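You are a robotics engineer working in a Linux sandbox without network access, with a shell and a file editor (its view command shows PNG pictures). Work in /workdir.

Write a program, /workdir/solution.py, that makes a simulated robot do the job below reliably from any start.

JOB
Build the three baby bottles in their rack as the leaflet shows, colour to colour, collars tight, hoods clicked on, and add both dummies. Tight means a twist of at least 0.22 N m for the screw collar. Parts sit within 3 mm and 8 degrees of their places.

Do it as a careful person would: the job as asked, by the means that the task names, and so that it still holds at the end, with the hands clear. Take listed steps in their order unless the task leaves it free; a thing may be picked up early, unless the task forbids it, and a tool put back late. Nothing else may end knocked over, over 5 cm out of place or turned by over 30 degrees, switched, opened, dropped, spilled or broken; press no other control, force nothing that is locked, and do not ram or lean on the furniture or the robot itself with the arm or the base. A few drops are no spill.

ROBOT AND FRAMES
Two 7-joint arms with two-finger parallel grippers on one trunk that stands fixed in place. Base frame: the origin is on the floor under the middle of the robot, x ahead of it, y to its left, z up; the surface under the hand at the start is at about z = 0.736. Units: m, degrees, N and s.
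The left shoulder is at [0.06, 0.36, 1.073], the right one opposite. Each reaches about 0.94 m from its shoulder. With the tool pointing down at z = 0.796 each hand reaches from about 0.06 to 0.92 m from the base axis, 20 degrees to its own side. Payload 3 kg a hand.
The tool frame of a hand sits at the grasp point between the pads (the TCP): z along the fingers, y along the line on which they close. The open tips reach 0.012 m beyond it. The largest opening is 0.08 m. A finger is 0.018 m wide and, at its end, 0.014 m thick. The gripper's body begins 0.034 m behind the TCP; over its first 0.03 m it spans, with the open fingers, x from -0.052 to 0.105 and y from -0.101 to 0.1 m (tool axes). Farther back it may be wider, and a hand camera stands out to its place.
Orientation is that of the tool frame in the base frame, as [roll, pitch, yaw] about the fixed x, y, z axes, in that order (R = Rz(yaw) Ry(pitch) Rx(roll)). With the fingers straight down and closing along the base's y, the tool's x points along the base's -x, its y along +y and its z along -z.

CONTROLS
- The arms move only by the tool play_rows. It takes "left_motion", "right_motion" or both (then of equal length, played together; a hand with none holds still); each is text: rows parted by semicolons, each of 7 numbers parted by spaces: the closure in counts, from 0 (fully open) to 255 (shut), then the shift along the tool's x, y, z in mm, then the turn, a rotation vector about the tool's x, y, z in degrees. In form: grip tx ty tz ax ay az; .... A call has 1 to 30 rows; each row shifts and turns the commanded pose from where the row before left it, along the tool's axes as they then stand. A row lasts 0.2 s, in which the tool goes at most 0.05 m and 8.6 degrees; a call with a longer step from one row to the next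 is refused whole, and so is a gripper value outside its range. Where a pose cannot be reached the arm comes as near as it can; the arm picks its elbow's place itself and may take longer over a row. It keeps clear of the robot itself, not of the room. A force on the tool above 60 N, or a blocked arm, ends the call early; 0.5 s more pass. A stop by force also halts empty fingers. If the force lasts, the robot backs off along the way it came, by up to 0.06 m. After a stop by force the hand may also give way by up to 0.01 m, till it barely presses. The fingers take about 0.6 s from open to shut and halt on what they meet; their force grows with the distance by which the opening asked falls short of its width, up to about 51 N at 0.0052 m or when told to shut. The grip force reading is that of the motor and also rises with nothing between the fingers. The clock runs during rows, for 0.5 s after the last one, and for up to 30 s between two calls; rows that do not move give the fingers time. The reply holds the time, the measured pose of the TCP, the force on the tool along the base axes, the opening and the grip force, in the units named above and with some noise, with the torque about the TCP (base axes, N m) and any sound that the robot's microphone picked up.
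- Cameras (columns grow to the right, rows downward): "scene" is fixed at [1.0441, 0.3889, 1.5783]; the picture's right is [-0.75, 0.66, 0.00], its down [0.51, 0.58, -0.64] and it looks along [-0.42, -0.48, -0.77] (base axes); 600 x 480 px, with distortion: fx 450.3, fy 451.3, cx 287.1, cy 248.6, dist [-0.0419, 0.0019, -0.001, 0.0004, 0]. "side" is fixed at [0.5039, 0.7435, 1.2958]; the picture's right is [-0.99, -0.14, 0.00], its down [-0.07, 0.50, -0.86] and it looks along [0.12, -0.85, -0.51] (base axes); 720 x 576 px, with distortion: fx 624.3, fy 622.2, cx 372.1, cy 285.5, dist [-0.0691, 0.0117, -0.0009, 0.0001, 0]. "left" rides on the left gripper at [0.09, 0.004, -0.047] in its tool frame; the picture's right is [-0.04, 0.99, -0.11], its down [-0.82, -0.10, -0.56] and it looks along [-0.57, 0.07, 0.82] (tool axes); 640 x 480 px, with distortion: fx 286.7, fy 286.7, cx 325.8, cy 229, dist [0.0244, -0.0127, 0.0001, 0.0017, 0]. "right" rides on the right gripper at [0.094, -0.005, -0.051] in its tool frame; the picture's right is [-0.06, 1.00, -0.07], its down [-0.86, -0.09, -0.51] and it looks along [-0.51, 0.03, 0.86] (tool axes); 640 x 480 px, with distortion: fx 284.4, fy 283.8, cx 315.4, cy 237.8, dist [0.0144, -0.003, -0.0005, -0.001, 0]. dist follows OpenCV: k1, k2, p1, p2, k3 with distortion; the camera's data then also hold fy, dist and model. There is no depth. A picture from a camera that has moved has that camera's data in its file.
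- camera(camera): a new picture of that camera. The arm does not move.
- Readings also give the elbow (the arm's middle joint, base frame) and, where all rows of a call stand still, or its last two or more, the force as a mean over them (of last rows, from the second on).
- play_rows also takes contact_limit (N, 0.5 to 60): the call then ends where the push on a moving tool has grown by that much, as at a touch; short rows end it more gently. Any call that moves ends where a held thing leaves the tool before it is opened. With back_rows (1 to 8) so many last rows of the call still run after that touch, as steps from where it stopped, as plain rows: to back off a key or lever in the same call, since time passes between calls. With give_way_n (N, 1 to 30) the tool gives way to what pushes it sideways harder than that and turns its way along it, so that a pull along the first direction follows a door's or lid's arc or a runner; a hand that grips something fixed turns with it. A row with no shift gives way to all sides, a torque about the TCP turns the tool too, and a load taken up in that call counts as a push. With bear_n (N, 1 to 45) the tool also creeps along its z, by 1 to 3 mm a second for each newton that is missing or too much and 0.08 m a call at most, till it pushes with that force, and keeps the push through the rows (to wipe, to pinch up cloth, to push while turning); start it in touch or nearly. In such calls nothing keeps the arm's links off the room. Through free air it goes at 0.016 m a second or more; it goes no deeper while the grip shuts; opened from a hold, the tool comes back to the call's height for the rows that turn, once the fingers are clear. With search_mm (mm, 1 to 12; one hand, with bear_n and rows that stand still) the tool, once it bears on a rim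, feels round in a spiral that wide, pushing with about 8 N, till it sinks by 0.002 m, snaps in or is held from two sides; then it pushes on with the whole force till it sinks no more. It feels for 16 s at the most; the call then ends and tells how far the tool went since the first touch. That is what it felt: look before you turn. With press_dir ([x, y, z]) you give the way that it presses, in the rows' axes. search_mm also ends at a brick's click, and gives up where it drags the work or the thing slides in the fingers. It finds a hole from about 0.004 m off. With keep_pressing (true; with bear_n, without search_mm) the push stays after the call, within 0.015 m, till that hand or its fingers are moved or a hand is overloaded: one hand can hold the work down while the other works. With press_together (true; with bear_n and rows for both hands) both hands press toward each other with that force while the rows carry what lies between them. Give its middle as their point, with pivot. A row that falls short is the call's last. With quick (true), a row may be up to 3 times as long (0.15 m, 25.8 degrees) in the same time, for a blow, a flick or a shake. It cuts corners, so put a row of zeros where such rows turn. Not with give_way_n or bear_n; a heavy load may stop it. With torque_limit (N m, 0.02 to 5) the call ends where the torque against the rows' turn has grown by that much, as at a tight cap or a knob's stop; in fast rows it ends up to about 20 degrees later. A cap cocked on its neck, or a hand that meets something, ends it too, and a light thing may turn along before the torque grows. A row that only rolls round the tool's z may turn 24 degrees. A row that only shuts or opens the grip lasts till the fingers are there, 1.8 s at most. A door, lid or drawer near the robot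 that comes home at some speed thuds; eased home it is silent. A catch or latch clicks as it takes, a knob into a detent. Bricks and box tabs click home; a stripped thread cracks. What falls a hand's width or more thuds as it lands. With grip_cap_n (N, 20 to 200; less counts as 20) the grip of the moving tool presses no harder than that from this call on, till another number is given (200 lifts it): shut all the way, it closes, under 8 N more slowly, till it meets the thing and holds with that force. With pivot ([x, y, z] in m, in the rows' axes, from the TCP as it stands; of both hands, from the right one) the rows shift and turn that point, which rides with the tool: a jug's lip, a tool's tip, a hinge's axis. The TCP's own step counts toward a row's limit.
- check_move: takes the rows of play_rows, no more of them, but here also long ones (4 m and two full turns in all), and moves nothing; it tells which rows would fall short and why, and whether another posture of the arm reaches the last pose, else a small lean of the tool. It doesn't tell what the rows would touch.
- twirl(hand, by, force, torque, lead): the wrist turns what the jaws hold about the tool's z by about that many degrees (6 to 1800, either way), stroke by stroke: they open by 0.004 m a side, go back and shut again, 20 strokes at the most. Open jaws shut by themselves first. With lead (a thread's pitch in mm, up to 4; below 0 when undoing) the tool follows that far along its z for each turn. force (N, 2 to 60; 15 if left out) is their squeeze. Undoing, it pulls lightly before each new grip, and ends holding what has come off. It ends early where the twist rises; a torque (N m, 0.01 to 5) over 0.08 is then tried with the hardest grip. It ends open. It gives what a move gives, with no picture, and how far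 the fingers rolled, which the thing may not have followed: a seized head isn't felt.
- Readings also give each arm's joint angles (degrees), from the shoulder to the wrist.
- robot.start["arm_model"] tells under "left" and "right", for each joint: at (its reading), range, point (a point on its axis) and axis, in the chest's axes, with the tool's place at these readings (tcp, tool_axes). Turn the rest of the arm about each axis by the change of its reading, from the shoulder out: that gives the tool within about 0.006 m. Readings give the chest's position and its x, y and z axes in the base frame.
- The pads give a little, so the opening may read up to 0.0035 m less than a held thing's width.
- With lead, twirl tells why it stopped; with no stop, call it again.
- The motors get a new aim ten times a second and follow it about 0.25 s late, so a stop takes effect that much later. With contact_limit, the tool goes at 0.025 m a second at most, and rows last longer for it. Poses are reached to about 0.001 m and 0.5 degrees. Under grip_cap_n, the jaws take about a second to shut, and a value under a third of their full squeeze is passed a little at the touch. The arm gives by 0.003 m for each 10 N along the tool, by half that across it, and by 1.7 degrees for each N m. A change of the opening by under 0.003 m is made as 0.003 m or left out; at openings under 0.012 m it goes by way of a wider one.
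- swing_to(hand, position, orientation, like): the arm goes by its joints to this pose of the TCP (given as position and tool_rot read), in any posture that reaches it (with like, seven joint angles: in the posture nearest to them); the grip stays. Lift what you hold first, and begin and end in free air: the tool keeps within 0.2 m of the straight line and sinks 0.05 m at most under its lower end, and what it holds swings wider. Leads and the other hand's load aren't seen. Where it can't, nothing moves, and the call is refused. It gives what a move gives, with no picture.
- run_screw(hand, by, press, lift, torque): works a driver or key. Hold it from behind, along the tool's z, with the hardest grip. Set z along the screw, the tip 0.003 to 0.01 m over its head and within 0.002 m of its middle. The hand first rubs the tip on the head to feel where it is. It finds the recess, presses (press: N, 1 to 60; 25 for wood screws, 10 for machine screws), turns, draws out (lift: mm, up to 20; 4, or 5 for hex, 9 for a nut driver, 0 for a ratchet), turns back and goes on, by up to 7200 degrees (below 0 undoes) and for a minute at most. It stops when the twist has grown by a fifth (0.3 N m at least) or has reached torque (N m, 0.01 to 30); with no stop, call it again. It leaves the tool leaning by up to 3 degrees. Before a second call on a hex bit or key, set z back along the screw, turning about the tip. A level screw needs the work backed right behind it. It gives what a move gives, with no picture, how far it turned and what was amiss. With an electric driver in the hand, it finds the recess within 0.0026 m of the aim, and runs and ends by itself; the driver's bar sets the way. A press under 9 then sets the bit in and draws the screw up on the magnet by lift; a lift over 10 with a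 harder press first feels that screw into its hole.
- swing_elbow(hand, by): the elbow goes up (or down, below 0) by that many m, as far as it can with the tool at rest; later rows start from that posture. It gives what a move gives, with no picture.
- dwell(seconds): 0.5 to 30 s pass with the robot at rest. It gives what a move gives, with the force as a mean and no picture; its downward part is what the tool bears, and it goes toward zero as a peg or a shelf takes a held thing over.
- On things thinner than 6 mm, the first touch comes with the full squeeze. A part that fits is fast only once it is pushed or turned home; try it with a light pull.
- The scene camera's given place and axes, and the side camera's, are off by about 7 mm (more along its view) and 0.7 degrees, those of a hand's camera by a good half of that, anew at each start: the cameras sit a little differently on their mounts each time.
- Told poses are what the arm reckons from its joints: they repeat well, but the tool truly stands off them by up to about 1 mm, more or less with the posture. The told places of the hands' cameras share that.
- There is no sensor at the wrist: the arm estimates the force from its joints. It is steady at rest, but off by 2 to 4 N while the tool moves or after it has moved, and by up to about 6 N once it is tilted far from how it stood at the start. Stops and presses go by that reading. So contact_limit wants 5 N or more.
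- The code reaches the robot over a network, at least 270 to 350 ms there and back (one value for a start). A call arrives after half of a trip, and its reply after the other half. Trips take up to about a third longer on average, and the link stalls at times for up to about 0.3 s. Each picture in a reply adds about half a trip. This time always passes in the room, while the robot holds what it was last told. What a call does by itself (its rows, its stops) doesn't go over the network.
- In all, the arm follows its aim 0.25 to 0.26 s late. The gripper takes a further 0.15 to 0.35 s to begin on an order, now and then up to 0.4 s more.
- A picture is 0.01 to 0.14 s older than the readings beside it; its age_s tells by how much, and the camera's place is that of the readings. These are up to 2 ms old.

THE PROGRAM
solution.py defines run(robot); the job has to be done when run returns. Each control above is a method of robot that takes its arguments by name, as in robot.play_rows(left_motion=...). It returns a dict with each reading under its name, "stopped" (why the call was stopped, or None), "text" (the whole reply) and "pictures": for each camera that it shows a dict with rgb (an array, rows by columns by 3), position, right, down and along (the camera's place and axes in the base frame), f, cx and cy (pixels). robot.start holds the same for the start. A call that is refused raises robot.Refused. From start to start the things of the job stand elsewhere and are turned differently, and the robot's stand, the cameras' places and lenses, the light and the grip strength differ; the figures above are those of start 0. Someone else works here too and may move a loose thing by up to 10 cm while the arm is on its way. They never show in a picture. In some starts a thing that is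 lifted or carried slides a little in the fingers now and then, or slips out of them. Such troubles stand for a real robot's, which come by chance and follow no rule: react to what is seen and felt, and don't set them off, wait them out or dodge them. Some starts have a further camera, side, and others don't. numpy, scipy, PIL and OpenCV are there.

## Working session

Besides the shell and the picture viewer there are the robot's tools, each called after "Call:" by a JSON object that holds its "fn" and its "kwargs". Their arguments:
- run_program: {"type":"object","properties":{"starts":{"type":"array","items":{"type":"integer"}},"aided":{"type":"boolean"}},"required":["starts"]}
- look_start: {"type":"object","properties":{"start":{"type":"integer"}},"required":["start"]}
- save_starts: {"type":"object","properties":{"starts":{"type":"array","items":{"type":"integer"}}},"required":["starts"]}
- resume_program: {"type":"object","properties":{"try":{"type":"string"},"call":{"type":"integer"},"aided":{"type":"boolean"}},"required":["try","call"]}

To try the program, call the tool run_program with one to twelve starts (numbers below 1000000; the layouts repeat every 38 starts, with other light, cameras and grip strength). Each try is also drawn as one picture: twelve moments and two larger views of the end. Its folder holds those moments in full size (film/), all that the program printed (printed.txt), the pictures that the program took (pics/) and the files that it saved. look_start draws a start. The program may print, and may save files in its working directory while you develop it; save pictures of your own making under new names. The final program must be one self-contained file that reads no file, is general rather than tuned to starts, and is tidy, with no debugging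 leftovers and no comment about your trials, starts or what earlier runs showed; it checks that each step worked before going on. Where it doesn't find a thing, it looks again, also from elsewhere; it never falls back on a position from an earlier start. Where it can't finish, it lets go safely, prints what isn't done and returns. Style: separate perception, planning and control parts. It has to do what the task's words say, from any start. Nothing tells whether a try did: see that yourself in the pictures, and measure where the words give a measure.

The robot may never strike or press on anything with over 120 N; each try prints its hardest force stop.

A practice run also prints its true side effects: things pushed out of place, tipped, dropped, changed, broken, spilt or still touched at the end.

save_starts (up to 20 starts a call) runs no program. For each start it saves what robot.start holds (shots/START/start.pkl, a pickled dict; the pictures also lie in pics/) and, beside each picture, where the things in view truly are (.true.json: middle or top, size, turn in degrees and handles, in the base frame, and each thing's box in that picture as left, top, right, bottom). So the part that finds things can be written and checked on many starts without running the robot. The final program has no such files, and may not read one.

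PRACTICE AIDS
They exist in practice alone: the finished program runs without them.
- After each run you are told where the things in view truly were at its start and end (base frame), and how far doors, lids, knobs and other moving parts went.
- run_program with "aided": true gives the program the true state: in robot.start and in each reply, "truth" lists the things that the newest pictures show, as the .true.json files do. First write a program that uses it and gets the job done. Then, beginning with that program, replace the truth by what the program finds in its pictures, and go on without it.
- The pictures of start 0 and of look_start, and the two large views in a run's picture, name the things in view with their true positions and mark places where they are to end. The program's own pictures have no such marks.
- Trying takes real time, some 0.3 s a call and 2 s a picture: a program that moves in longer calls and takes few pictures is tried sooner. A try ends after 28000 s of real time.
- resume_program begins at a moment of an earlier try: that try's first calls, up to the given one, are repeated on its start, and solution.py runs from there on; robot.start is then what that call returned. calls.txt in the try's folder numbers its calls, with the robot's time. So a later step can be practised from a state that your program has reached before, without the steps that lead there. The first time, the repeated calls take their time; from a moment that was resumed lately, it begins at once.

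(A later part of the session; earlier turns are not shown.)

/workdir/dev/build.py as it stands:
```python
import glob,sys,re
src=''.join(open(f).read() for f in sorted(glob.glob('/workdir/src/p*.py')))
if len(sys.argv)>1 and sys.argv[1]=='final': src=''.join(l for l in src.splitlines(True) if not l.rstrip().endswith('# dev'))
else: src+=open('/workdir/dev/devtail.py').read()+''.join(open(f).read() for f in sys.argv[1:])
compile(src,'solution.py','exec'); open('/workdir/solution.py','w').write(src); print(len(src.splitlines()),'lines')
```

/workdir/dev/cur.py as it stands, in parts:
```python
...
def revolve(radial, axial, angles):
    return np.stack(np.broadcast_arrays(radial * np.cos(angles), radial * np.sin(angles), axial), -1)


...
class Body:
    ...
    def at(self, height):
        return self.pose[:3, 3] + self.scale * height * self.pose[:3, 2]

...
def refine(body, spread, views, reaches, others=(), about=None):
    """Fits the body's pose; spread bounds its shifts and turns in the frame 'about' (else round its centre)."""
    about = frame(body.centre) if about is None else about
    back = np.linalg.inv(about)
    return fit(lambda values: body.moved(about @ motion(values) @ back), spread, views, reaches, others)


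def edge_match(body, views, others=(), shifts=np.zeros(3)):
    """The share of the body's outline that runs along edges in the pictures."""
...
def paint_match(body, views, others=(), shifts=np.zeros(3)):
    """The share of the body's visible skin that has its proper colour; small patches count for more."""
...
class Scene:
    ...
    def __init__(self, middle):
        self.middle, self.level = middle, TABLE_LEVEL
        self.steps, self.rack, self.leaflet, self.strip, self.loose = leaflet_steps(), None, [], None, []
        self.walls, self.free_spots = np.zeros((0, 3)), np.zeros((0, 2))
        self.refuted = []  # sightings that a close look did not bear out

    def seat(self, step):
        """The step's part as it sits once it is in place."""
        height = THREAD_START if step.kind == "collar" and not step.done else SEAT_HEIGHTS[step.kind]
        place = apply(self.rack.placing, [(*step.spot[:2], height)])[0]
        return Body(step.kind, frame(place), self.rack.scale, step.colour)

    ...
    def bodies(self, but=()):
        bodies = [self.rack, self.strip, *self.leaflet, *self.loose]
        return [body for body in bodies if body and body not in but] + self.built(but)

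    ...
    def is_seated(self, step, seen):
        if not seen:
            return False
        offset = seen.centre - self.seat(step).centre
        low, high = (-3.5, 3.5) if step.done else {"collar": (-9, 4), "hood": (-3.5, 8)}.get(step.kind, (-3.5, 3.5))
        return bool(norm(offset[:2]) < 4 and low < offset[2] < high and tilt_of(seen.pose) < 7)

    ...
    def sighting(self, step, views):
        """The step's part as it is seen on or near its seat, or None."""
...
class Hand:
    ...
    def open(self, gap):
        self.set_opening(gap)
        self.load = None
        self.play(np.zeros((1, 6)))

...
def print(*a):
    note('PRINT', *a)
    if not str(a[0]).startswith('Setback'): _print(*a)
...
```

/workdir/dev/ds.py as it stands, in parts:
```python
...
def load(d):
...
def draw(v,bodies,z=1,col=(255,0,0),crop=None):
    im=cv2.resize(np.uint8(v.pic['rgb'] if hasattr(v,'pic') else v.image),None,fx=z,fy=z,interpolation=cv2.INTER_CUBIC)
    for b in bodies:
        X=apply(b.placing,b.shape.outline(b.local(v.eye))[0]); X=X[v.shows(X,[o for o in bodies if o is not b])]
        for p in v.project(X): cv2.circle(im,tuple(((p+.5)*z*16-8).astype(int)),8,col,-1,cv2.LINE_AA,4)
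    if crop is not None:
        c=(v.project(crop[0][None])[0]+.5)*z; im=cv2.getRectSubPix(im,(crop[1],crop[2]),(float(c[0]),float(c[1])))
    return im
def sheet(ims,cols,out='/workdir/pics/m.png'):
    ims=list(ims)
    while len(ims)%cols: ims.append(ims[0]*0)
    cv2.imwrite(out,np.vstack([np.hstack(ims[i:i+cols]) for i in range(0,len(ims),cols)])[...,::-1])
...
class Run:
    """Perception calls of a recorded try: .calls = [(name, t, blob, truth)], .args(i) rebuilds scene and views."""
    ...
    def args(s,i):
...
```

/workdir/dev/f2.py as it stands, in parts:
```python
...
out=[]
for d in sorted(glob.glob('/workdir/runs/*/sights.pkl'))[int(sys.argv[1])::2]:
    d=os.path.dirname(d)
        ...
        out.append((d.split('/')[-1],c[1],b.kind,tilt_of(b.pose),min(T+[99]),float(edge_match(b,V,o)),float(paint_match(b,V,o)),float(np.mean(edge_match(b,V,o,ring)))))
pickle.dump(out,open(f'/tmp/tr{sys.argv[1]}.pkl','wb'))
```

```bash
cd /workdir; sed -n '/def delivery/,/^$/p;/def to_seat/,/^$/p;/def transfer/,/^$/p;/def approaches/,/^$/p;/def refuge/,/^$/p' src/p2b_plan.py; grep -n "def " src/p2b_plan.py; sed -n 70,190p src/p3_hand.py
```

```text
    def transfer(self, parts, grips, targets, support=()):
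        """The best way to take one of the parts to one of the targets (cost, body), or None."""
        gone = [*support, *parts[:len(parts) == 1]]
        obstacles = cache(lambda hand, body: self.obstacles(hand, but=[body] if body in parts else gone))
        approach = cache(lambda hand, body, grip: self.approach(hand, body, grip, obstacles(hand, body)))
        options = [(price + 3 * hand.parked
                    + sum(lean_cost(abs(grip.lean) - tilt_of(body.pose)) for body in (part, target)),
                    hand, grip, part, target)
                   for hand, grip, part, (price, target) in itertools.product(self.hands, grips, parts, targets)]
        best, bound = None, np.inf
        for cost, hand, grip, part, target in sorted(options, key=lambda option: option[0]):
            for body in (part, target):
                if cost < bound:
                    cost += approach(hand, body, grip).cost
            if cost < bound:
                best = Transfer(cost, hand, grip, approach(hand, part, grip), approach(hand, target, grip))
                bound = cost - 3
        return best

    def to_seat(self, parts, step):
        """The best transfer of one of the parts to the step's seat that keeps the rack in view, or None."""
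        seat = self.scene.seat(step)
        grips = [grip for grip in top_grips(seat) if grip.lean > -30 or step.kind == "dummy"]
        return self.transfer(parts, grips, [(0, seat)], step.below[-1:])

    def delivery(self, hand, target, support=()):
        """The tool pose, as near as may be to the present one, that brings the hand's load to the target, or None."""
        angles = self.SPINS - 180
        poses = spun(lowered_onto(hand.load.moved(hand.pose), hand.pose, target), target.centre, angles)
        costs = self.costs(hand, poses, hand.gap + 9, 40, self.obstacles(hand, but=support), slack=2)
        costs += abs(angles) / 5 + 30 * (angles != 0)
        return poses[costs.argmin()] if costs.min() < np.inf else None

    def refuge(self, hand, origin):
        """Where the hand's load can be set down: where it came from, else upright or as it hangs on a free spot."""
        hanging = hand.load.moved(frame(rotation=least_turn(hand.pose[:3, 2], DOWN[:3, 2])) @ hand.pose)
        places = self.free_places(hanging, 8)
        places += [resting(hanging.moved(frame(place.centre - hanging.centre)), self.scene.level) for place in places]
        for place in [origin] * bool(tilt_of(origin.pose) < 1) + places + [origin]:
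            pose = self.delivery(hand, place)
            if pose is not None:
                return Approach(0, place, pose, hand.width + 14)
        raise Setback("there is no place to set the part down")

3:def line(start, end, stride, swing):
10:def thinned(poses):
20:def least_turn(axis, wanted):
25:def lowered_onto(held, tool, target):
30:def spun(pose, point, angles):
35:def ascent(arm, pose, rise):
46:def lean_cost(lean):
58:def top_grip(place, scale, lean):
64:def top_grips(part):
69:def crown_grip(part, lean=0):
73:def side_grips(part):
79:def finger_tips(lean):
84:def hand_points(gap):
88:def laden_blocks(hand, gap):
96:def takeovers(load, gap):
126:    def __init__(self, scene, hands):
129:    def other(self, hand):
132:    def obstacles(self, hand, but=(), parked=True):
143:    def clearance(self, arm, poses, joints, blocks, obstacles, floor):
155:    def costs(self, hand, poses, gap, rise, obstacles, slack=0):
168:    def approach(self, hand, body, grip, obstacles):
188:    def access(self, body):
196:    def transfer(self, parts, grips, targets, support=()):
215:    def to_seat(self, parts, step):
221:    def delivery(self, hand, target, support=()):
229:    def refuge(self, hand, origin):
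240:    def free_places(self, part, count):
251:    def way_stations(self, part, step):
258:    def handover(self, part, targets):
276:    def meeting(self, giver, taker):
295:    def drag(self, part):
327:    def hemmed_in(self, step):
333:    def rack_shift(self):
335:        def awkwardness(offset):
348:    def stroke(self, place, grip_at, gap, but=()):
365:    def route(self, hand, goal, gap):
370:        def climbs(pose):
390:    def ways_out(self, hand):
400:    def home(self, hand):
405:    def survey(self, hand, nudge):
415:    def viewpoints(self, hand, target, count, turning=360):
                raise Setback("the hand was stopped")
        if self.off(pose) > within + 2.5:
            raise Setback("the arm falls short")

    def feel_down(self, pose):
        """Goes gently down to the pose, or until it meets something; tells how far above the pose it ends."""
        for limit in (7, 11):
            if self.follow([pose], stride=3, contact_limit=limit) or self.off(pose) < 3.5:
                break
            self.check_load()
            self.follow([shift(z=self.pose[2, 3] - pose[2, 3] + 2) @ pose])
        return self.pose[2, 3] - pose[2, 3]

    def raise_elbow(self):
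        before = self.joints  # dev
        self.call(self.robot.swing_elbow, hand=self.side, by=0.3)
        note(" ELBOW", before, self.joints)  # dev

    def swing_to(self, pose):
        """Goes by the joints into the planned posture for the pose; tells whether the robot could."""
        try:
            return self.call(self.robot.swing_to, hand=self.side, position=(pose[:3, 3] / 1000).tolist(),
                             orientation=Rotation.from_matrix(pose[:3, :3]).as_euler("xyz", degrees=True).tolist(),
                             like=self.arm.solve(pose[None])[0][0].tolist())
        except Setback:
            return False

    def rise(self, height):
        if not self.follow([self.arm.drawn_in(shift(z=height) @ self.pose, least=-9)], stride=15):
            self.check_load()

    def set_opening(self, gap):
        self.closure = int(np.clip(round(255 * (1 - gap / 80)), 0, 255))

    def open(self, gap):
        self.set_opening(gap)
        self.load = None
        self.play(np.zeros((1, 6)))

    def close(self, force):
        self.closure = 255
        if not self.play(np.zeros((1, 6)), grip_cap_n=force):
            self.play(np.zeros((3, 6)))

    def grips(self, part, width):
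        return self.closure == 255 and max(3, SOFT.get(part.kind, 1) * width - 6) < self.gap < width + 3.5

    def bear(self, force, steps):
        """Plays the steps while pressing straight down with that force."""
        return self.play(steps, bear_n=force, press_dir=(-self.pose[2, :3]).round(3).tolist())


class Wrench:
    """Turns a collar by its narrow top. Pressed onto the rack, the bottle holds against the twist."""
    SIDE_PUSH = 12
    RELAXED = 0.75  # what is left of the twist once the hand stands still to read it

    def __init__(self, hand, poses, collar, height):
        self.hand, self.collar, self.height = hand, collar, height
        self.home, self.sweep = poses[0], 10 * (len(poses) - 1)
        self.opening, self.pace = hand.gap, 20 if tilt_of(poses[0]) > 179 else 8
        self.idle = []  # what the twist reads with open fingers

    def turning(self, angle, pace):
        count = int(np.ceil(abs(angle) / pace))
        return np.tile(step_between(self.home, spun(self.home, self.collar.centre, -angle / count)), (count, 1))

    def shifting(self, offset):
        return np.append(np.asarray(offset) @ self.hand.pose[:3, :3], np.zeros(3))

    def take_hold(self):
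        for _ in range(3):
            self.hand.reach(shift(z=self.height) @ self.home, within=0.8)
            self.idle.append(self.hand.torque[2])
            self.hand.close(200)
            excess = self.hand.gap + 2 - CROWN_GRIPS["collar"][1] * self.collar.scale
            if abs(excess) < 3:
                return
            note(" REGRIP", excess)  # dev
            self.hand.open(self.opening)
            self.home = shift(z=1.7 * np.sign(excess)) @ self.home
        raise Setback("the fingers missed the collar")

    def let_go(self, angle):
        self.hand.open(self.opening)
        for steps in ([self.shifting([0, 0, 14])], self.turning(-angle, self.pace)):
            self.hand.play(steps)
            self.idle.append(self.hand.torque[2])

    def run_down(self, angle):
        for _ in range(int(np.ceil(angle / self.sweep))):
            self.take_hold()
            z = self.hand.pose[2, 3]  # dev
            self.hand.bear(18, [*np.zeros((4, 6)), *self.turning(self.sweep, self.pace)])
            note(" run", self.sweep, self.height, z - self.home[2, 3], self.hand.pose[2, 3] - self.home[2, 3], self.hand.gap / self.collar.scale, stack_truth(self.collar, self.hand))  # dev
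            self.height = max(0, self.height - THREAD_PITCH * self.sweep / 360)
            self.let_go(self.sweep)

    def twist(self, sideways, harder):
        """Turns on in small steps under a hard press, and tells the mean twist that this takes."""
        hand, twists, offset = self.hand, [], np.zeros(3)
        self.take_hold()
        start, rest = hand.pose[:3, 3], hand.force
        hand.bear(45, np.zeros((5, 6)))
        for _ in range(11):
            push = self.SIDE_PUSH - 3 * max(0, (hand.pose[:3, 3] - start) @ sideways - 3.5)
            lack = 0.3 * (hand.force - rest + push * sideways) * [1, 1, 0]
            if harder:
                hand.play(self.turning(4, 2) + self.shifting(lack + [0, 0, 0.3 * (hand.force[2] - 52)]) / 2)
            else:
                hand.bear(45, self.turning(4, 2) + self.shifting(lack) / 2)
            offset += lack
            twists.append(hand.torque[2])
        force, away = hand.force - rest, hand.pose[:3, 3] - start  # dev
        hand.bear(45, self.turning(4, 1) - self.shifting(offset) / 4)
        hand.bear(15, np.zeros((4, 6)))
        self.let_go(48)
        note(" twist", np.mean(twists[2:]) - np.mean(self.idle), np.int32(100 * np.array(twists)).tolist(), np.mean(self.idle), -force @ sideways, force[2], away @ sideways, away[2], stack_truth(self.collar, hand))  # dev
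        return (np.mean(twists[2:]) - np.mean(self.idle)) / self.RELAXED
```

```bash
cd /workdir/dev; export OMP_NUM_THREADS=1 OPENBLAS_NUM_THREADS=1; grep -c is_seen ../src/*.py; cat > f3.py <<'E'
from ds import *
import os
ring=revolve(np.array([[5],[8],[11]]),0,np.arange(8)*np.pi/4).reshape(-1,3)
out=[]
for d in sorted(glob.glob('/workdir/runs/*/sights.pkl'))[int(sys.argv[1])::2]:
    d=os.path.dirname(d)
    try: R=Run(d)
    except Exception as e: print(d,e); continue
    if len(R.files)!=len(R.shots): continue
    for i,c in enumerate(R.calls):
        if c[0]!='sighting': continue
        try: (sc,st,V),k=R.args(i)
        except Exception as e: continue
        if st.kind!='vent': continue
        o=sc.bodies(but=[st]); seat=sc.seat(st)
        b=refine(seat,[3, 3, 3, 6, 6, 0], V, (3, 2, 1, 0.5), o); s=sc.sighting(st,V)
        out.append((d.split('/')[-1],c[1],sc.is_seated(st,s),float(edge_match(b,V,o)),float(paint_match(b,V,o)),float(np.mean(edge_match(b,V,o,ring))),draw(V[0],[],2,crop=(seat.at(50),240,240))))
pickle.dump(out,open(f'/tmp/tr{sys.argv[1]}.pkl','wb'))
E
(python3 f3.py 0 & python3 f3.py 1; wait); python3 - <<'E'
from ds import *
A=sorted(sum((pickle.load(open(f'/tmp/tr{i}.pkl','rb')) for i in (0,1)),[]),key=lambda a:a[3]*a[4])
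print(len(A),sum(a[2] for a in A))
B=[a for i,a in enumerate(A) if i<12 or not a[2]]
for a in B: print(a[0],int(a[1]),a[2],*['%.2f'%x for x in a[3:6]],'%.2f'%(a[3]*a[4]))
sheet([a[6] for a in B],6)
E
```

```text
../src/p0_head.py:0
../src/p1a_shapes.py:0
../src/p1b_view.py:1
../src/p1c_find.py:1
../src/p2a_arm.py:0
../src/p2b_plan.py:0
../src/p3_hand.py:0
../src/p4_job.py:0
190 190
023_start20 312 True 0.27 1.00 0.08 0.27
038_start130 336 True 0.29 1.00 0.07 0.29
023_start20 280 True 0.35 1.00 0.08 0.35
023_start4 338 True 0.37 1.00 0.08 0.37
024_start3 408 True 0.38 1.00 0.07 0.38
029_start23 248 True 0.39 1.00 0.08 0.39
038_start136 316 True 0.39 0.99 0.08 0.39
035_start114 286 True 0.39 1.00 0.08 0.39
036_start123 277 True 0.39 1.00 0.07 0.39
038_start139 330 True 0.40 1.00 0.07 0.40
019_start25 430 True 0.40 1.00 0.11 0.40
036_start123 316 True 0.40 1.00 0.08 0.40
```

View /workdir/pics/m.png

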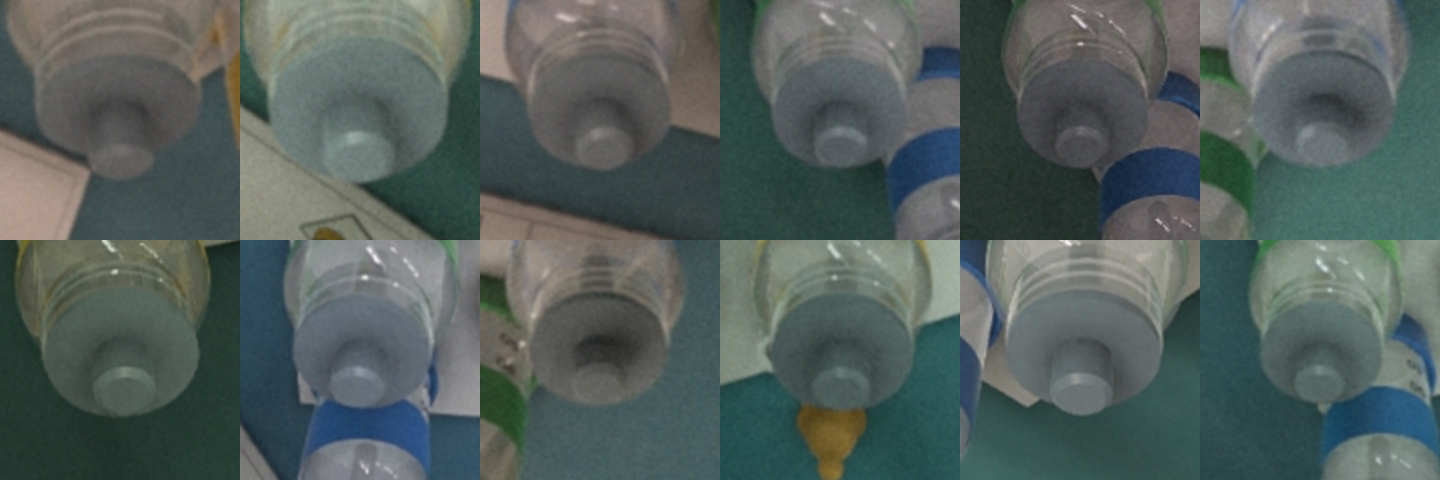

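```bash
cd /workdir/dev; python3 build.py
```

```text
2217 lines
```

Call:
{"fn": "run_program", "kwargs": {"starts": [171,176,177,175], "aided": true}}

```text
start 171: the program ran to its end; ended at 1034 s after 522 calls; force stops 0; side effects: none; picture: runs/050_start171/film.png
truly, at the start (base frame, m): bottle rack middle [0.607, -0.13, 0.755], turned -112.0 degrees; baby bottle middle [0.551, 0.098, 0.79], turned 160.0 degrees; air vent middle [0.847, -0.448, 0.767], turned 84.0 degrees; bottle teat middle [0.447, 0.035, 0.755], turned 62.0 degrees; baby bottle middle [0.686, 0.174, 0.79], turned -159.0 degrees; air vent middle [0.826, -0.348, 0.767], turned 59.0 degrees; bottle teat middle [0.67, 0.288, 0.755], turned 61.0 degrees; baby bottle middle [0.798, 0.233, 0.79], turned 144.0 degrees; air vent middle [0.764, -0.199, 0.767], turned -115.0 degrees; bottle teat middle [0.624, 0.092, 0.755], turned 19.0 degrees; baby dummy middle [0.773, -0.6, 0.758], turned -87.0 degrees; baby dummy middle [0.549, -0.643, 0.758], turned 58.0 degrees; screw collar middle [0.745, -0.284, 0.749], turned -107.0 degrees; bottle hood middle [0.465, -0.582, 0.757], turned -89.0 degrees; screw collar middle [0.472, -0.501, 0.749], turned 130.0 degrees; bottle hood middle [0.472, -0.336, 0.757], turned 164.0 degrees
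truly, at the end (base frame, m): bottle rack middle [0.608, -0.13, 0.755], turned -112.0 degrees; baby bottle middle [0.662, -0.054, 0.797], turned -64.0 degrees; air vent middle [0.593, -0.22, 0.834], turned -109.0 degrees; bottle teat middle [0.628, -0.137, 0.871], turned 162.0 degrees; baby bottle middle [0.628, -0.137, 0.797], turned -60.0 degrees; air vent middle [0.628, -0.137, 0.834], turned -153.0 degrees; bottle teat middle [0.593, -0.22, 0.871], turned 179.0 degrees; baby bottle middle [0.593, -0.221, 0.797], turned -110.0 degrees; air vent middle [0.662, -0.054, 0.834], turned 33.0 degrees; bottle teat middle [0.663, -0.054, 0.871], turned 142.0 degrees; baby dummy middle [0.594, -0.075, 0.768], turned -118.0 degrees; baby dummy middle [0.56, -0.158, 0.768], turned -52.0 degrees; screw collar middle [0.662, -0.054, 0.85], turned 159.0 degrees; bottle hood middle [0.662, -0.054, 0.876], turned -9.0 degrees; screw collar middle [0.628, -0.137, 0.85], turned 170.0 degrees; bottle hood middle [0.628, -0.137, 0.876], turned -165.0 degrees
All three bottles are built and both dummies are in.
setbacks 0 twists 0.62 0.61 0.60

start 176: the program ran to its end; ended at 1050 s after 555 calls; force stops 0; side effects: none; picture: runs/050_start176/film.png
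truly, at the start (base frame, m): bottle rack middle [0.583, 0.262, 0.767], turned 21.0 degrees; baby bottle middle [0.779, 0.554, 0.803], turned 57.0 degrees; air vent middle [0.82, 0.2, 0.78], turned 95.0 degrees; bottle teat middle [0.681, 0.435, 0.768], turned -7.0 degrees; baby bottle middle [0.658, 0.62, 0.803], turned 153.0 degrees; air vent middle [0.503, -0.019, 0.78], turned 124.0 degrees; bottle teat middle [0.777, 0.296, 0.768], turned 158.0 degrees; baby bottle middle [0.446, 0.48, 0.803], turned -152.0 degrees; air vent middle [0.697, -0.234, 0.78], turned 29.0 degrees; bottle teat middle [0.539, -0.138, 0.768], turned 162.0 degrees; baby dummy middle [0.711, -0.073, 0.771], turned 49.0 degrees; baby dummy middle [0.864, -0.276, 0.771], turned -118.0 degrees; screw collar middle [0.79, 0.467, 0.762], turned -46.0 degrees; bottle hood middle [0.872, -0.092, 0.769], turned -26.0 degrees; screw collar middle [0.639, 0.107, 0.762], turned -70.0 degrees; bottle hood middle [0.601, -0.221, 0.769], turned -105.0 degrees
truly, at the end (base frame, m): bottle rack middle [0.585, 0.262, 0.767], turned 21.0 degrees; baby bottle middle [0.492, 0.25, 0.81], turned -163.0 degrees; air vent middle [0.577, 0.283, 0.848], turned -98.0 degrees; bottle teat middle [0.578, 0.283, 0.886], turned -177.0 degrees; baby bottle middle [0.578, 0.283, 0.81], turned -80.0 degrees; air vent middle [0.492, 0.25, 0.848], turned -47.0 degrees; bottle teat middle [0.492, 0.25, 0.886], turned -44.0 degrees; baby bottle middle [0.663, 0.314, 0.81], turned -20.0 degrees; air vent middle [0.664, 0.314, 0.848], turned 31.0 degrees; bottle teat middle [0.664, 0.314, 0.886], turned -92.0 degrees; baby dummy middle [0.64, 0.247, 0.781], turned 59.0 degrees; baby dummy middle [0.554, 0.214, 0.781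], turned -28.0 degrees; screw collar middle [0.492, 0.25, 0.864], turned -104.0 degrees; bottle hood middle [0.492, 0.25, 0.89], turned -47.0 degrees; screw collar middle [0.578, 0.283, 0.864], turned -122.0 degrees; bottle hood middle [0.578, 0.283, 0.89], turned 76.0 degrees
All three bottles are built and both dummies are in.
setbacks 0 twists 0.36 0.43 0.39

start 177: the program ran to its end; ended at 1356 s after 652 calls; force stops 0; side effects: none; picture: runs/050_start177/film.png
truly, at the start (base frame, m): bottle rack middle [0.593, 0.279, 0.764], turned -171.0 degrees; baby bottle middle [0.455, 0.372, 0.798], turned -25.0 degrees; air vent middle [0.573, -0.028, 0.776], turned 36.0 degrees; bottle teat middle [0.521, 0.639, 0.765], turned 19.0 degrees; baby bottle middle [0.559, 0.573, 0.798], turned 110.0 degrees; air vent middle [0.81, 0.177, 0.776], turned -65.0 degrees; bottle teat middle [0.664, 0.513, 0.765], turned 174.0 degrees; baby bottle middle [0.795, 0.575, 0.798], turned -92.0 degrees; air vent middle [0.819, -0.242, 0.776], turned -54.0 degrees; bottle teat middle [0.541, 0.375, 0.765], turned 143.0 degrees; baby dummy middle [0.873, 0.095, 0.768], turned 94.0 degrees; baby dummy middle [0.757, -0.159, 0.768], turned 56.0 degrees; screw collar middle [0.589, -0.181, 0.759], turned 118.0 degrees; bottle hood middle [0.732, -0.089, 0.766], turned -37.0 degrees; screw collar middle [0.845, -0.311, 0.759], turned 172.0 degrees; bottle hood middle [0.66, -0.133, 0.766], turned 144.0 degrees
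truly, at the end (base frame, m): bottle rack middle [0.599, 0.289, 0.764], turned -175.0 degrees; baby bottle middle [0.688, 0.275, 0.805], turned -167.0 degrees; air vent middle [0.688, 0.274, 0.842], turned -61.0 degrees; bottle teat middle [0.513, 0.262, 0.878], turned -64.0 degrees; baby bottle middle [0.602, 0.268, 0.805], turned -102.0 degrees; air vent middle [0.602, 0.268, 0.842], turned 150.0 degrees; bottle teat middle [0.688, 0.275, 0.878], turned 26.0 degrees; baby bottle middle [0.514, 0.262, 0.805], turned 59.0 degrees; air vent middle [0.513, 0.262, 0.842], turned 166.0 degrees; bottle teat middle [0.602, 0.268, 0.878], turned -21.0 degrees; baby dummy middle [0.553, 0.317, 0.777], turned 14.0 degrees; baby dummy middle [0.64, 0.325, 0.777], turned 6.0 degrees; screw collar middle [0.688, 0.275, 0.857], turned 129.0 degrees; bottle hood middle [0.688, 0.275, 0.882], turned 133.0 degrees; screw collar middle [0.602, 0.268, 0.857], turned 125.0 degrees; bottle hood middle [0.602, 0.268, 0.882], turned 174.0 degrees
All three bottles are built and both dummies are in.
setbacks 2 twists 0.30 0.28 0.46 0.21 0.36

start 175: the program ran to its end; ended at 1176 s after 570 calls; force stops 0; side effects: none; picture: runs/050_start175/film.png
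truly, at the start (base frame, m): bottle rack middle [0.632, 0.07, 0.763], turned -79.0 degrees; baby bottle middle [0.451, 0.129, 0.798], turned -172.0 degrees; air vent middle [0.609, -0.206, 0.775], turned -91.0 degrees; bottle teat middle [0.493, 0.461, 0.764], turned -118.0 degrees; baby bottle middle [0.492, 0.346, 0.798], turned 13.0 degrees; air vent middle [0.511, -0.364, 0.775], turned 5.0 degrees; bottle teat middle [0.493, -0.141, 0.764], turned -8.0 degrees; baby bottle middle [0.754, 0.165, 0.798], turned 4.0 degrees; air vent middle [0.794, -0.299, 0.775], turned -100.0 degrees; bottle teat middle [0.743, 0.316, 0.764], turned 109.0 degrees; baby dummy middle [0.78, -0.09, 0.766], turned 81.0 degrees; baby dummy middle [0.718, -0.46, 0.766], turned 141.0 degrees; screw collar middle [0.881, -0.27, 0.757], turned 42.0 degrees; bottle hood middle [0.579, -0.388, 0.765], turned 38.0 degrees; screw collar middle [0.603, -0.294, 0.757], turned 79.0 degrees; bottle hood middle [0.484, -0.057, 0.765], turned -22.0 degrees
truly, at the end (base frame, m): bottle rack middle [0.634, 0.071, 0.763], turned -80.0 degrees; baby bottle middle [0.639, 0.164, 0.805], turned -102.0 degrees; air vent middle [0.638, 0.164, 0.842], turned 0.0 degrees; bottle teat middle [0.672, -0.012, 0.88], turned -109.0 degrees; baby bottle middle [0.655, 0.076, 0.805], turned 48.0 degrees; air vent middle [0.672, -0.012, 0.842], turned 122.0 degrees; bottle teat middle [0.639, 0.164, 0.88], turned 47.0 degrees; baby bottle middle [0.672, -0.012, 0.805], turned 55.0 degrees; air vent middle [0.654, 0.076, 0.842], turned 4.0 degrees; baby dummy middle [0.61, 0.021, 0.776], turned 137.0 degrees; baby dummy middle [0.593, 0.11, 0.776], turned 138.0 degrees; screw collar middle [0.639, 0.164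, 0.858], turned 52.0 degrees; bottle hood middle [0.639, 0.164, 0.884], turned 77.0 degrees; screw collar middle [0.655, 0.076, 0.858], turned 89.0 degrees; bottle hood middle [0.655, 0.076, 0.884], turned -22.0 degrees; screw collar middle [0.672, -0.012, 0.858], turned -63.0 degrees
All three bottles are built and both dummies are in.
setbacks 1 twists 0.35 0.40 0.32
```

```bash
cd /workdir/dev; python3 build.py final; cd ..; for s in 177 175; do echo == $s; grep -E "PRINT|twist|track vent|REGRIP|>>" runs/050_start$s/notes.txt | cut -c1-200; done
```

```text
2108 lines
== 177
  56    >> None right hand out of reach, approached as far as the arm can: row 1
  94    >> None left hand out of reach, approached as far as the arm can: row 1
  98    >> None left hand out of reach, approached as far as the arm can: row 1
 233  track vent [0.6 0.0 0.1] 0.00 0.35
 264  track vent [0.5 -0.4 0.1] 0.00 0.33
 296    >> None right hand out of reach, approached as far as the arm can: row 1
 303  track vent [0.4 -0.6 0.3] 0.00 0.50
 401    >> stopped in row 8 (left hand): the held thing left the tool; the commanded pose is now the measured o heard: thud
 403 PRINT Setback with the teat at the green ring: the part slipped out of the fingers.
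 492    >> None left hand out of reach, approached as far as the arm can: row 1
 513    >> None left hand out of reach, approached as far as the arm can: row 1
 558    >> None right hand out of reach, approached as far as the arm can: row 1
 700  twist 0.30 [1, 19, 28, 20, 18, 38, 40, 34, 33, 28, 36] 0.01 6.36 47.3 4.93 -0.40 b -167 rel 64 dz 52
 733 PRINT Setback with the collar at the green ring: the rack is not where it was.
 922  twist 0.28 [18, 27, 16, 30, 28, 47, 32, 30, 43, 30, 32] 0.04 7.81 45.7 4.70 -0.50 b -55 rel 133 dz 52
 949  twist 0.46 [28, 41, 45, 53, 63, 49, 41, 47, 45, 46, 54] 0.04 10.6 52.1 3.65 -0.30 b -102 rel 133 dz 52
 969    >> None left hand out of reach, approached as far as the arm can: row 1
1069  twist 0.21 [13, 24, 21, 14, 32, 42, 38, 38, 28, 33, 26] 0.09 11.2 45.5 3.07 -1.30 b 109
1096  twist 0.36 [42, 41, 59, 47, 47, 44, 50, 37, 37, 37, 34] 0.08 12.6 52.3 3.31 -1.50 b 59
1112    >> None left hand out of reach, approached as far as the arm can: row 1
1155    >> None heard: snap
1191    >> None heard: snap
1239    >> None heard: snap
1355 PRINT All three bottles are built and both dummies are in.
== 175
  55    >> None right hand out of reach, approached as far as the arm can: row 1
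  70    >> None right hand out of reach, approached as far as the arm can: row 1
  93    >> None left hand out of reach, approached as far as the arm can: row 1
  97    >> None left hand out of reach, approached as far as the arm can: row 1
  99    >> None left hand out of reach, approached as far as the arm can: row 1
 105    >> None left hand out of reach, approached as far as the arm can: row 1
 136    >> None left hand out of reach, approached as far as the arm can: row 1
 232  track vent [0.6 0.7 0.1] 0.00 0.39
 269  track vent [0.4 0.1 0.2] 0.00 0.49
 304  track vent [0.7 -0.1 0.1] 0.00 0.54
 314    >> None right hand out of reach, approached as far as the arm can: row 1
 573  twist 0.35 [5, 28, 35, 31, 52, 47, 52, 47, 46, 42, 59] 0.11 8.22 44.1 5.09 -0.50 b -101 rel 206 dz 53
 691  twist 0.40 [8, 19, 24, 50, 42, 51, 50, 47, 55, 55, 56] 0.08 7.54 44.5 5.34 -0.60 b 48 rel 319 dz 53
 694    >> None right hand out of reach, approached as far as the arm can: row 1
 829  twist 0.32 [24, 34, 27, 21, 48, 47, 35, 52, 32, 41, 34] 0.05 11.2 42.5 3.12 -1.00 b 55
 833    >> None right hand out of reach, approached as far as the arm can: row 1
 884    >> None heard: snap
 931    >> None heard: snap
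 985    >> None heard: snap
 995 PRINT Setback with dummy 1: the part is not where it was.
1151    >> None left hand out of reach, approached as far as the arm can: row 1
1157    >> None left hand out of reach, approached as far as the arm can: row 1
1163    >> None left hand out of reach, approached as far as the arm can: row 1
1175 PRINT All three bottles are built and both dummies are in.
```

```bash
cd /workdir; awk '$1>=600 && $1<=830' runs/050_start177/notes.txt | grep -v covers | cut -c1-170; python3 - <<'E'
import re
for s in (176,171):
    L=[l.split() for l in open(f'/workdir/runs/049_start{s}/calls.txt')]
    print(s,len(L),[ ' '.join(l) for l in L if len(l)>4][:10])
E
```

```text
 604  held blue collar [0.0 -0.2 0.0] [-0.0 0.0] 0.54 true[2.0 -0.4 0.2] t0
 604  rack [-1.0 -0.2 -0.1 0.1] 0.51 
 604  aim bottle [-0.6 0.7 0.0] 0.27 0.46 true[1.5 0.2 0.4] t0
 606  held blue collar [0.0 -0.0 -0.0] [-0.0 -0.0] 0.53 true[1.6 0.5 0.1] t0
 606  rack [0.1 -0.0 0.0 -0.0] 0.52 
 606  aim bottle [-0.7 0.8 0.0] 0.30 0.45 true[1.5 0.1 0.4] t0
 612  down [0.4 0.4 0.4] [-0.3 0.2 2.8] 42.2 
 616  rack [-0.1 -0.3 -0.1 0.0] 0.50 
 616  sight blue collar [0.8 0.5 0.9] 0.84 0.51 true[-0.9 0.4 -0.1] t0
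 621  rack [0.3 -0.5 -0.1 -0.2] 0.56 
 621  aim bottle [-1.5 -0.2 -0.0] 0.51 0.58 true[0.7 0.3 0.2] t0
 621  sight blue collar [0.7 1.3 1.3] 0.92 0.45 true[-0.5 -0.4 -0.4] t0
 636  run 240 7.12 7.34 4.24 37.0 b -35 rel 27 dz 56
 652  run 240 4.46 4.74 1.74 37.0 b -35 rel 267 dz 54
 665  run 240 1.79 1.74 -0.16 37.0 b -133 rel 49 dz 52
 700  twist 0.30 [1, 19, 28, 20, 18, 38, 40, 34, 33, 28, 36] 0.01 6.36 47.3 4.93 -0.40 b -167 rel 64 dz 52
 701 the collar at the green ring right 9.85 lean -10
 713  track green collar [1.0 -0.6 -0.1] 0.00 0.54
 725  grip 42.2 43.5 [-0.4 0.2 0.6]
 733  held green collar [0.0 -0.4 0.1] [-0.0 -0.1] 0.43 true[0.7 -0.0 -0.1] t1
 733  rack [-1.6 -2.5 0.8 -0.5] 0.22 far
 733 PRINT Setback with the collar at the green ring: the rack is not where it was.
 746  held green collar [0.0 -0.0 -0.0] [-0.0 -0.1] 0.44 true[0.6 0.6 0.8] t0
 752  set down [0.4 0.2 -0.0] [-0.9 -0.3 5.3]
 755  track green collar [0.3 -0.0 -0.1] 0.00 0.53
 776  rack [-3.1 -3.9 -0.0 -1.1] 0.17 far
 776  rack [-1.0 1.5 0.0 0.1] 0.55 
 776  track yellow hood [0.4 0.4 0.8] 0.00 0.43
 776  track yellow collar [-0.5 -0.3 0.2] 0.00 0.59
 776  sight blue collar [0.3 -0.2 0.7] 0.68 0.55 true[-0.4 -0.3 -0.9] t0
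 776  sight teat [0.4 1.6 0.8] 0.11 0.52 true[-0.3 0.5 -0.8] t0
 776  sight teat [-1.2 0.0 0.3] 0.13 0.55 true[0.2 0.3 -0.4] t0
 776 the collar at the green ring right 13.2 lean -10
 795  track green collar [-0.0 -0.1 0.0] 0.00 0.53
 803  grip 41.5 43.5 [0.3 0.0 1.3]
 811  held green collar [1.3 -0.5 3.3] [-1.9 0.1] 0.36 true[-0.4 -0.1 1.0] t1
 811  rack [0.3 0.3 -0.4 0.1] 0.62 
 811  aim bottle [-1.0 0.3 0.2] 0.50 0.55 true[0.4 -0.2 -0.1] t0
 815  held green collar [0.0 0.0 0.0] [-0.0 -0.0] 0.51 true[-0.8 0.1 1.1] t0
 815  rack [-0.0 -0.1 0.1 0.0] 0.61 
 815  aim bottle [-1.1 0.4 0.2] 0.54 0.59 true[0.6 -0.3 -0.1] t0
 826  down [-0.6 -0.4 1.4] [-2.1 -2.1 6.2] 41.3 
 830  rack [-0.2 -0.0 -0.1 0.0] 0.59 
 830  sight green collar [-0.4 0.5 1.4] 1.07 0.43 true[-0.6 0.9 -0.4] t0
176 558 []
171 618 []
```

View /workdir/runs/049_start176/film.png

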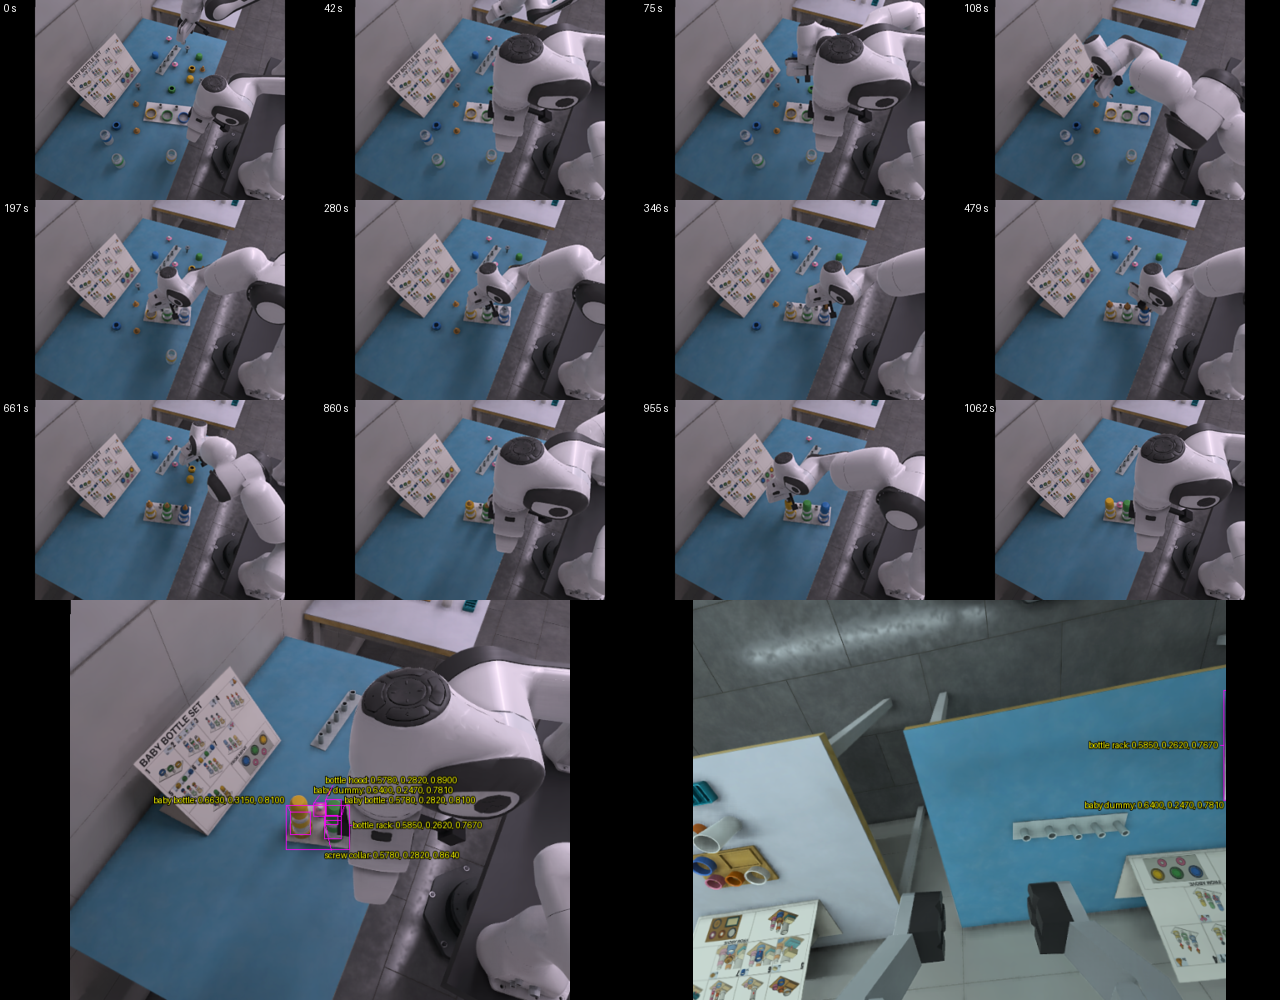

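```bash
cd /workdir; grep -nE "# dev|note\(|truth|pickle|open\(['\"]" solution.py | head; awk 'length>120' solution.py | wc -l; python3 -m py_compile solution.py && echo ok; diff dev/final_049.py solution.py; cp solution.py dev/final_051.py; rm -rf __pycache__
```

```text
0
ok
551a552,558
> def is_seen(body, views, others):
>     """Whether the views show the body; a faint match will do where there are hardly any edges beside it."""
>     beside = revolve(np.array([[5], [8], [11]]), 0, np.arange(8) * np.pi / 4).reshape(-1, 3)
>     clutter = edge_match(body, views, others, beside).mean()
>     return likeness(body, views, others) > np.clip(2.7 * clutter, CONVINCING / 2, CONVINCING)
> 
> 
959c966
<         if likeness(seen, views, others) < CONVINCING:
---
>         if not is_seen(seen, views, others):
```

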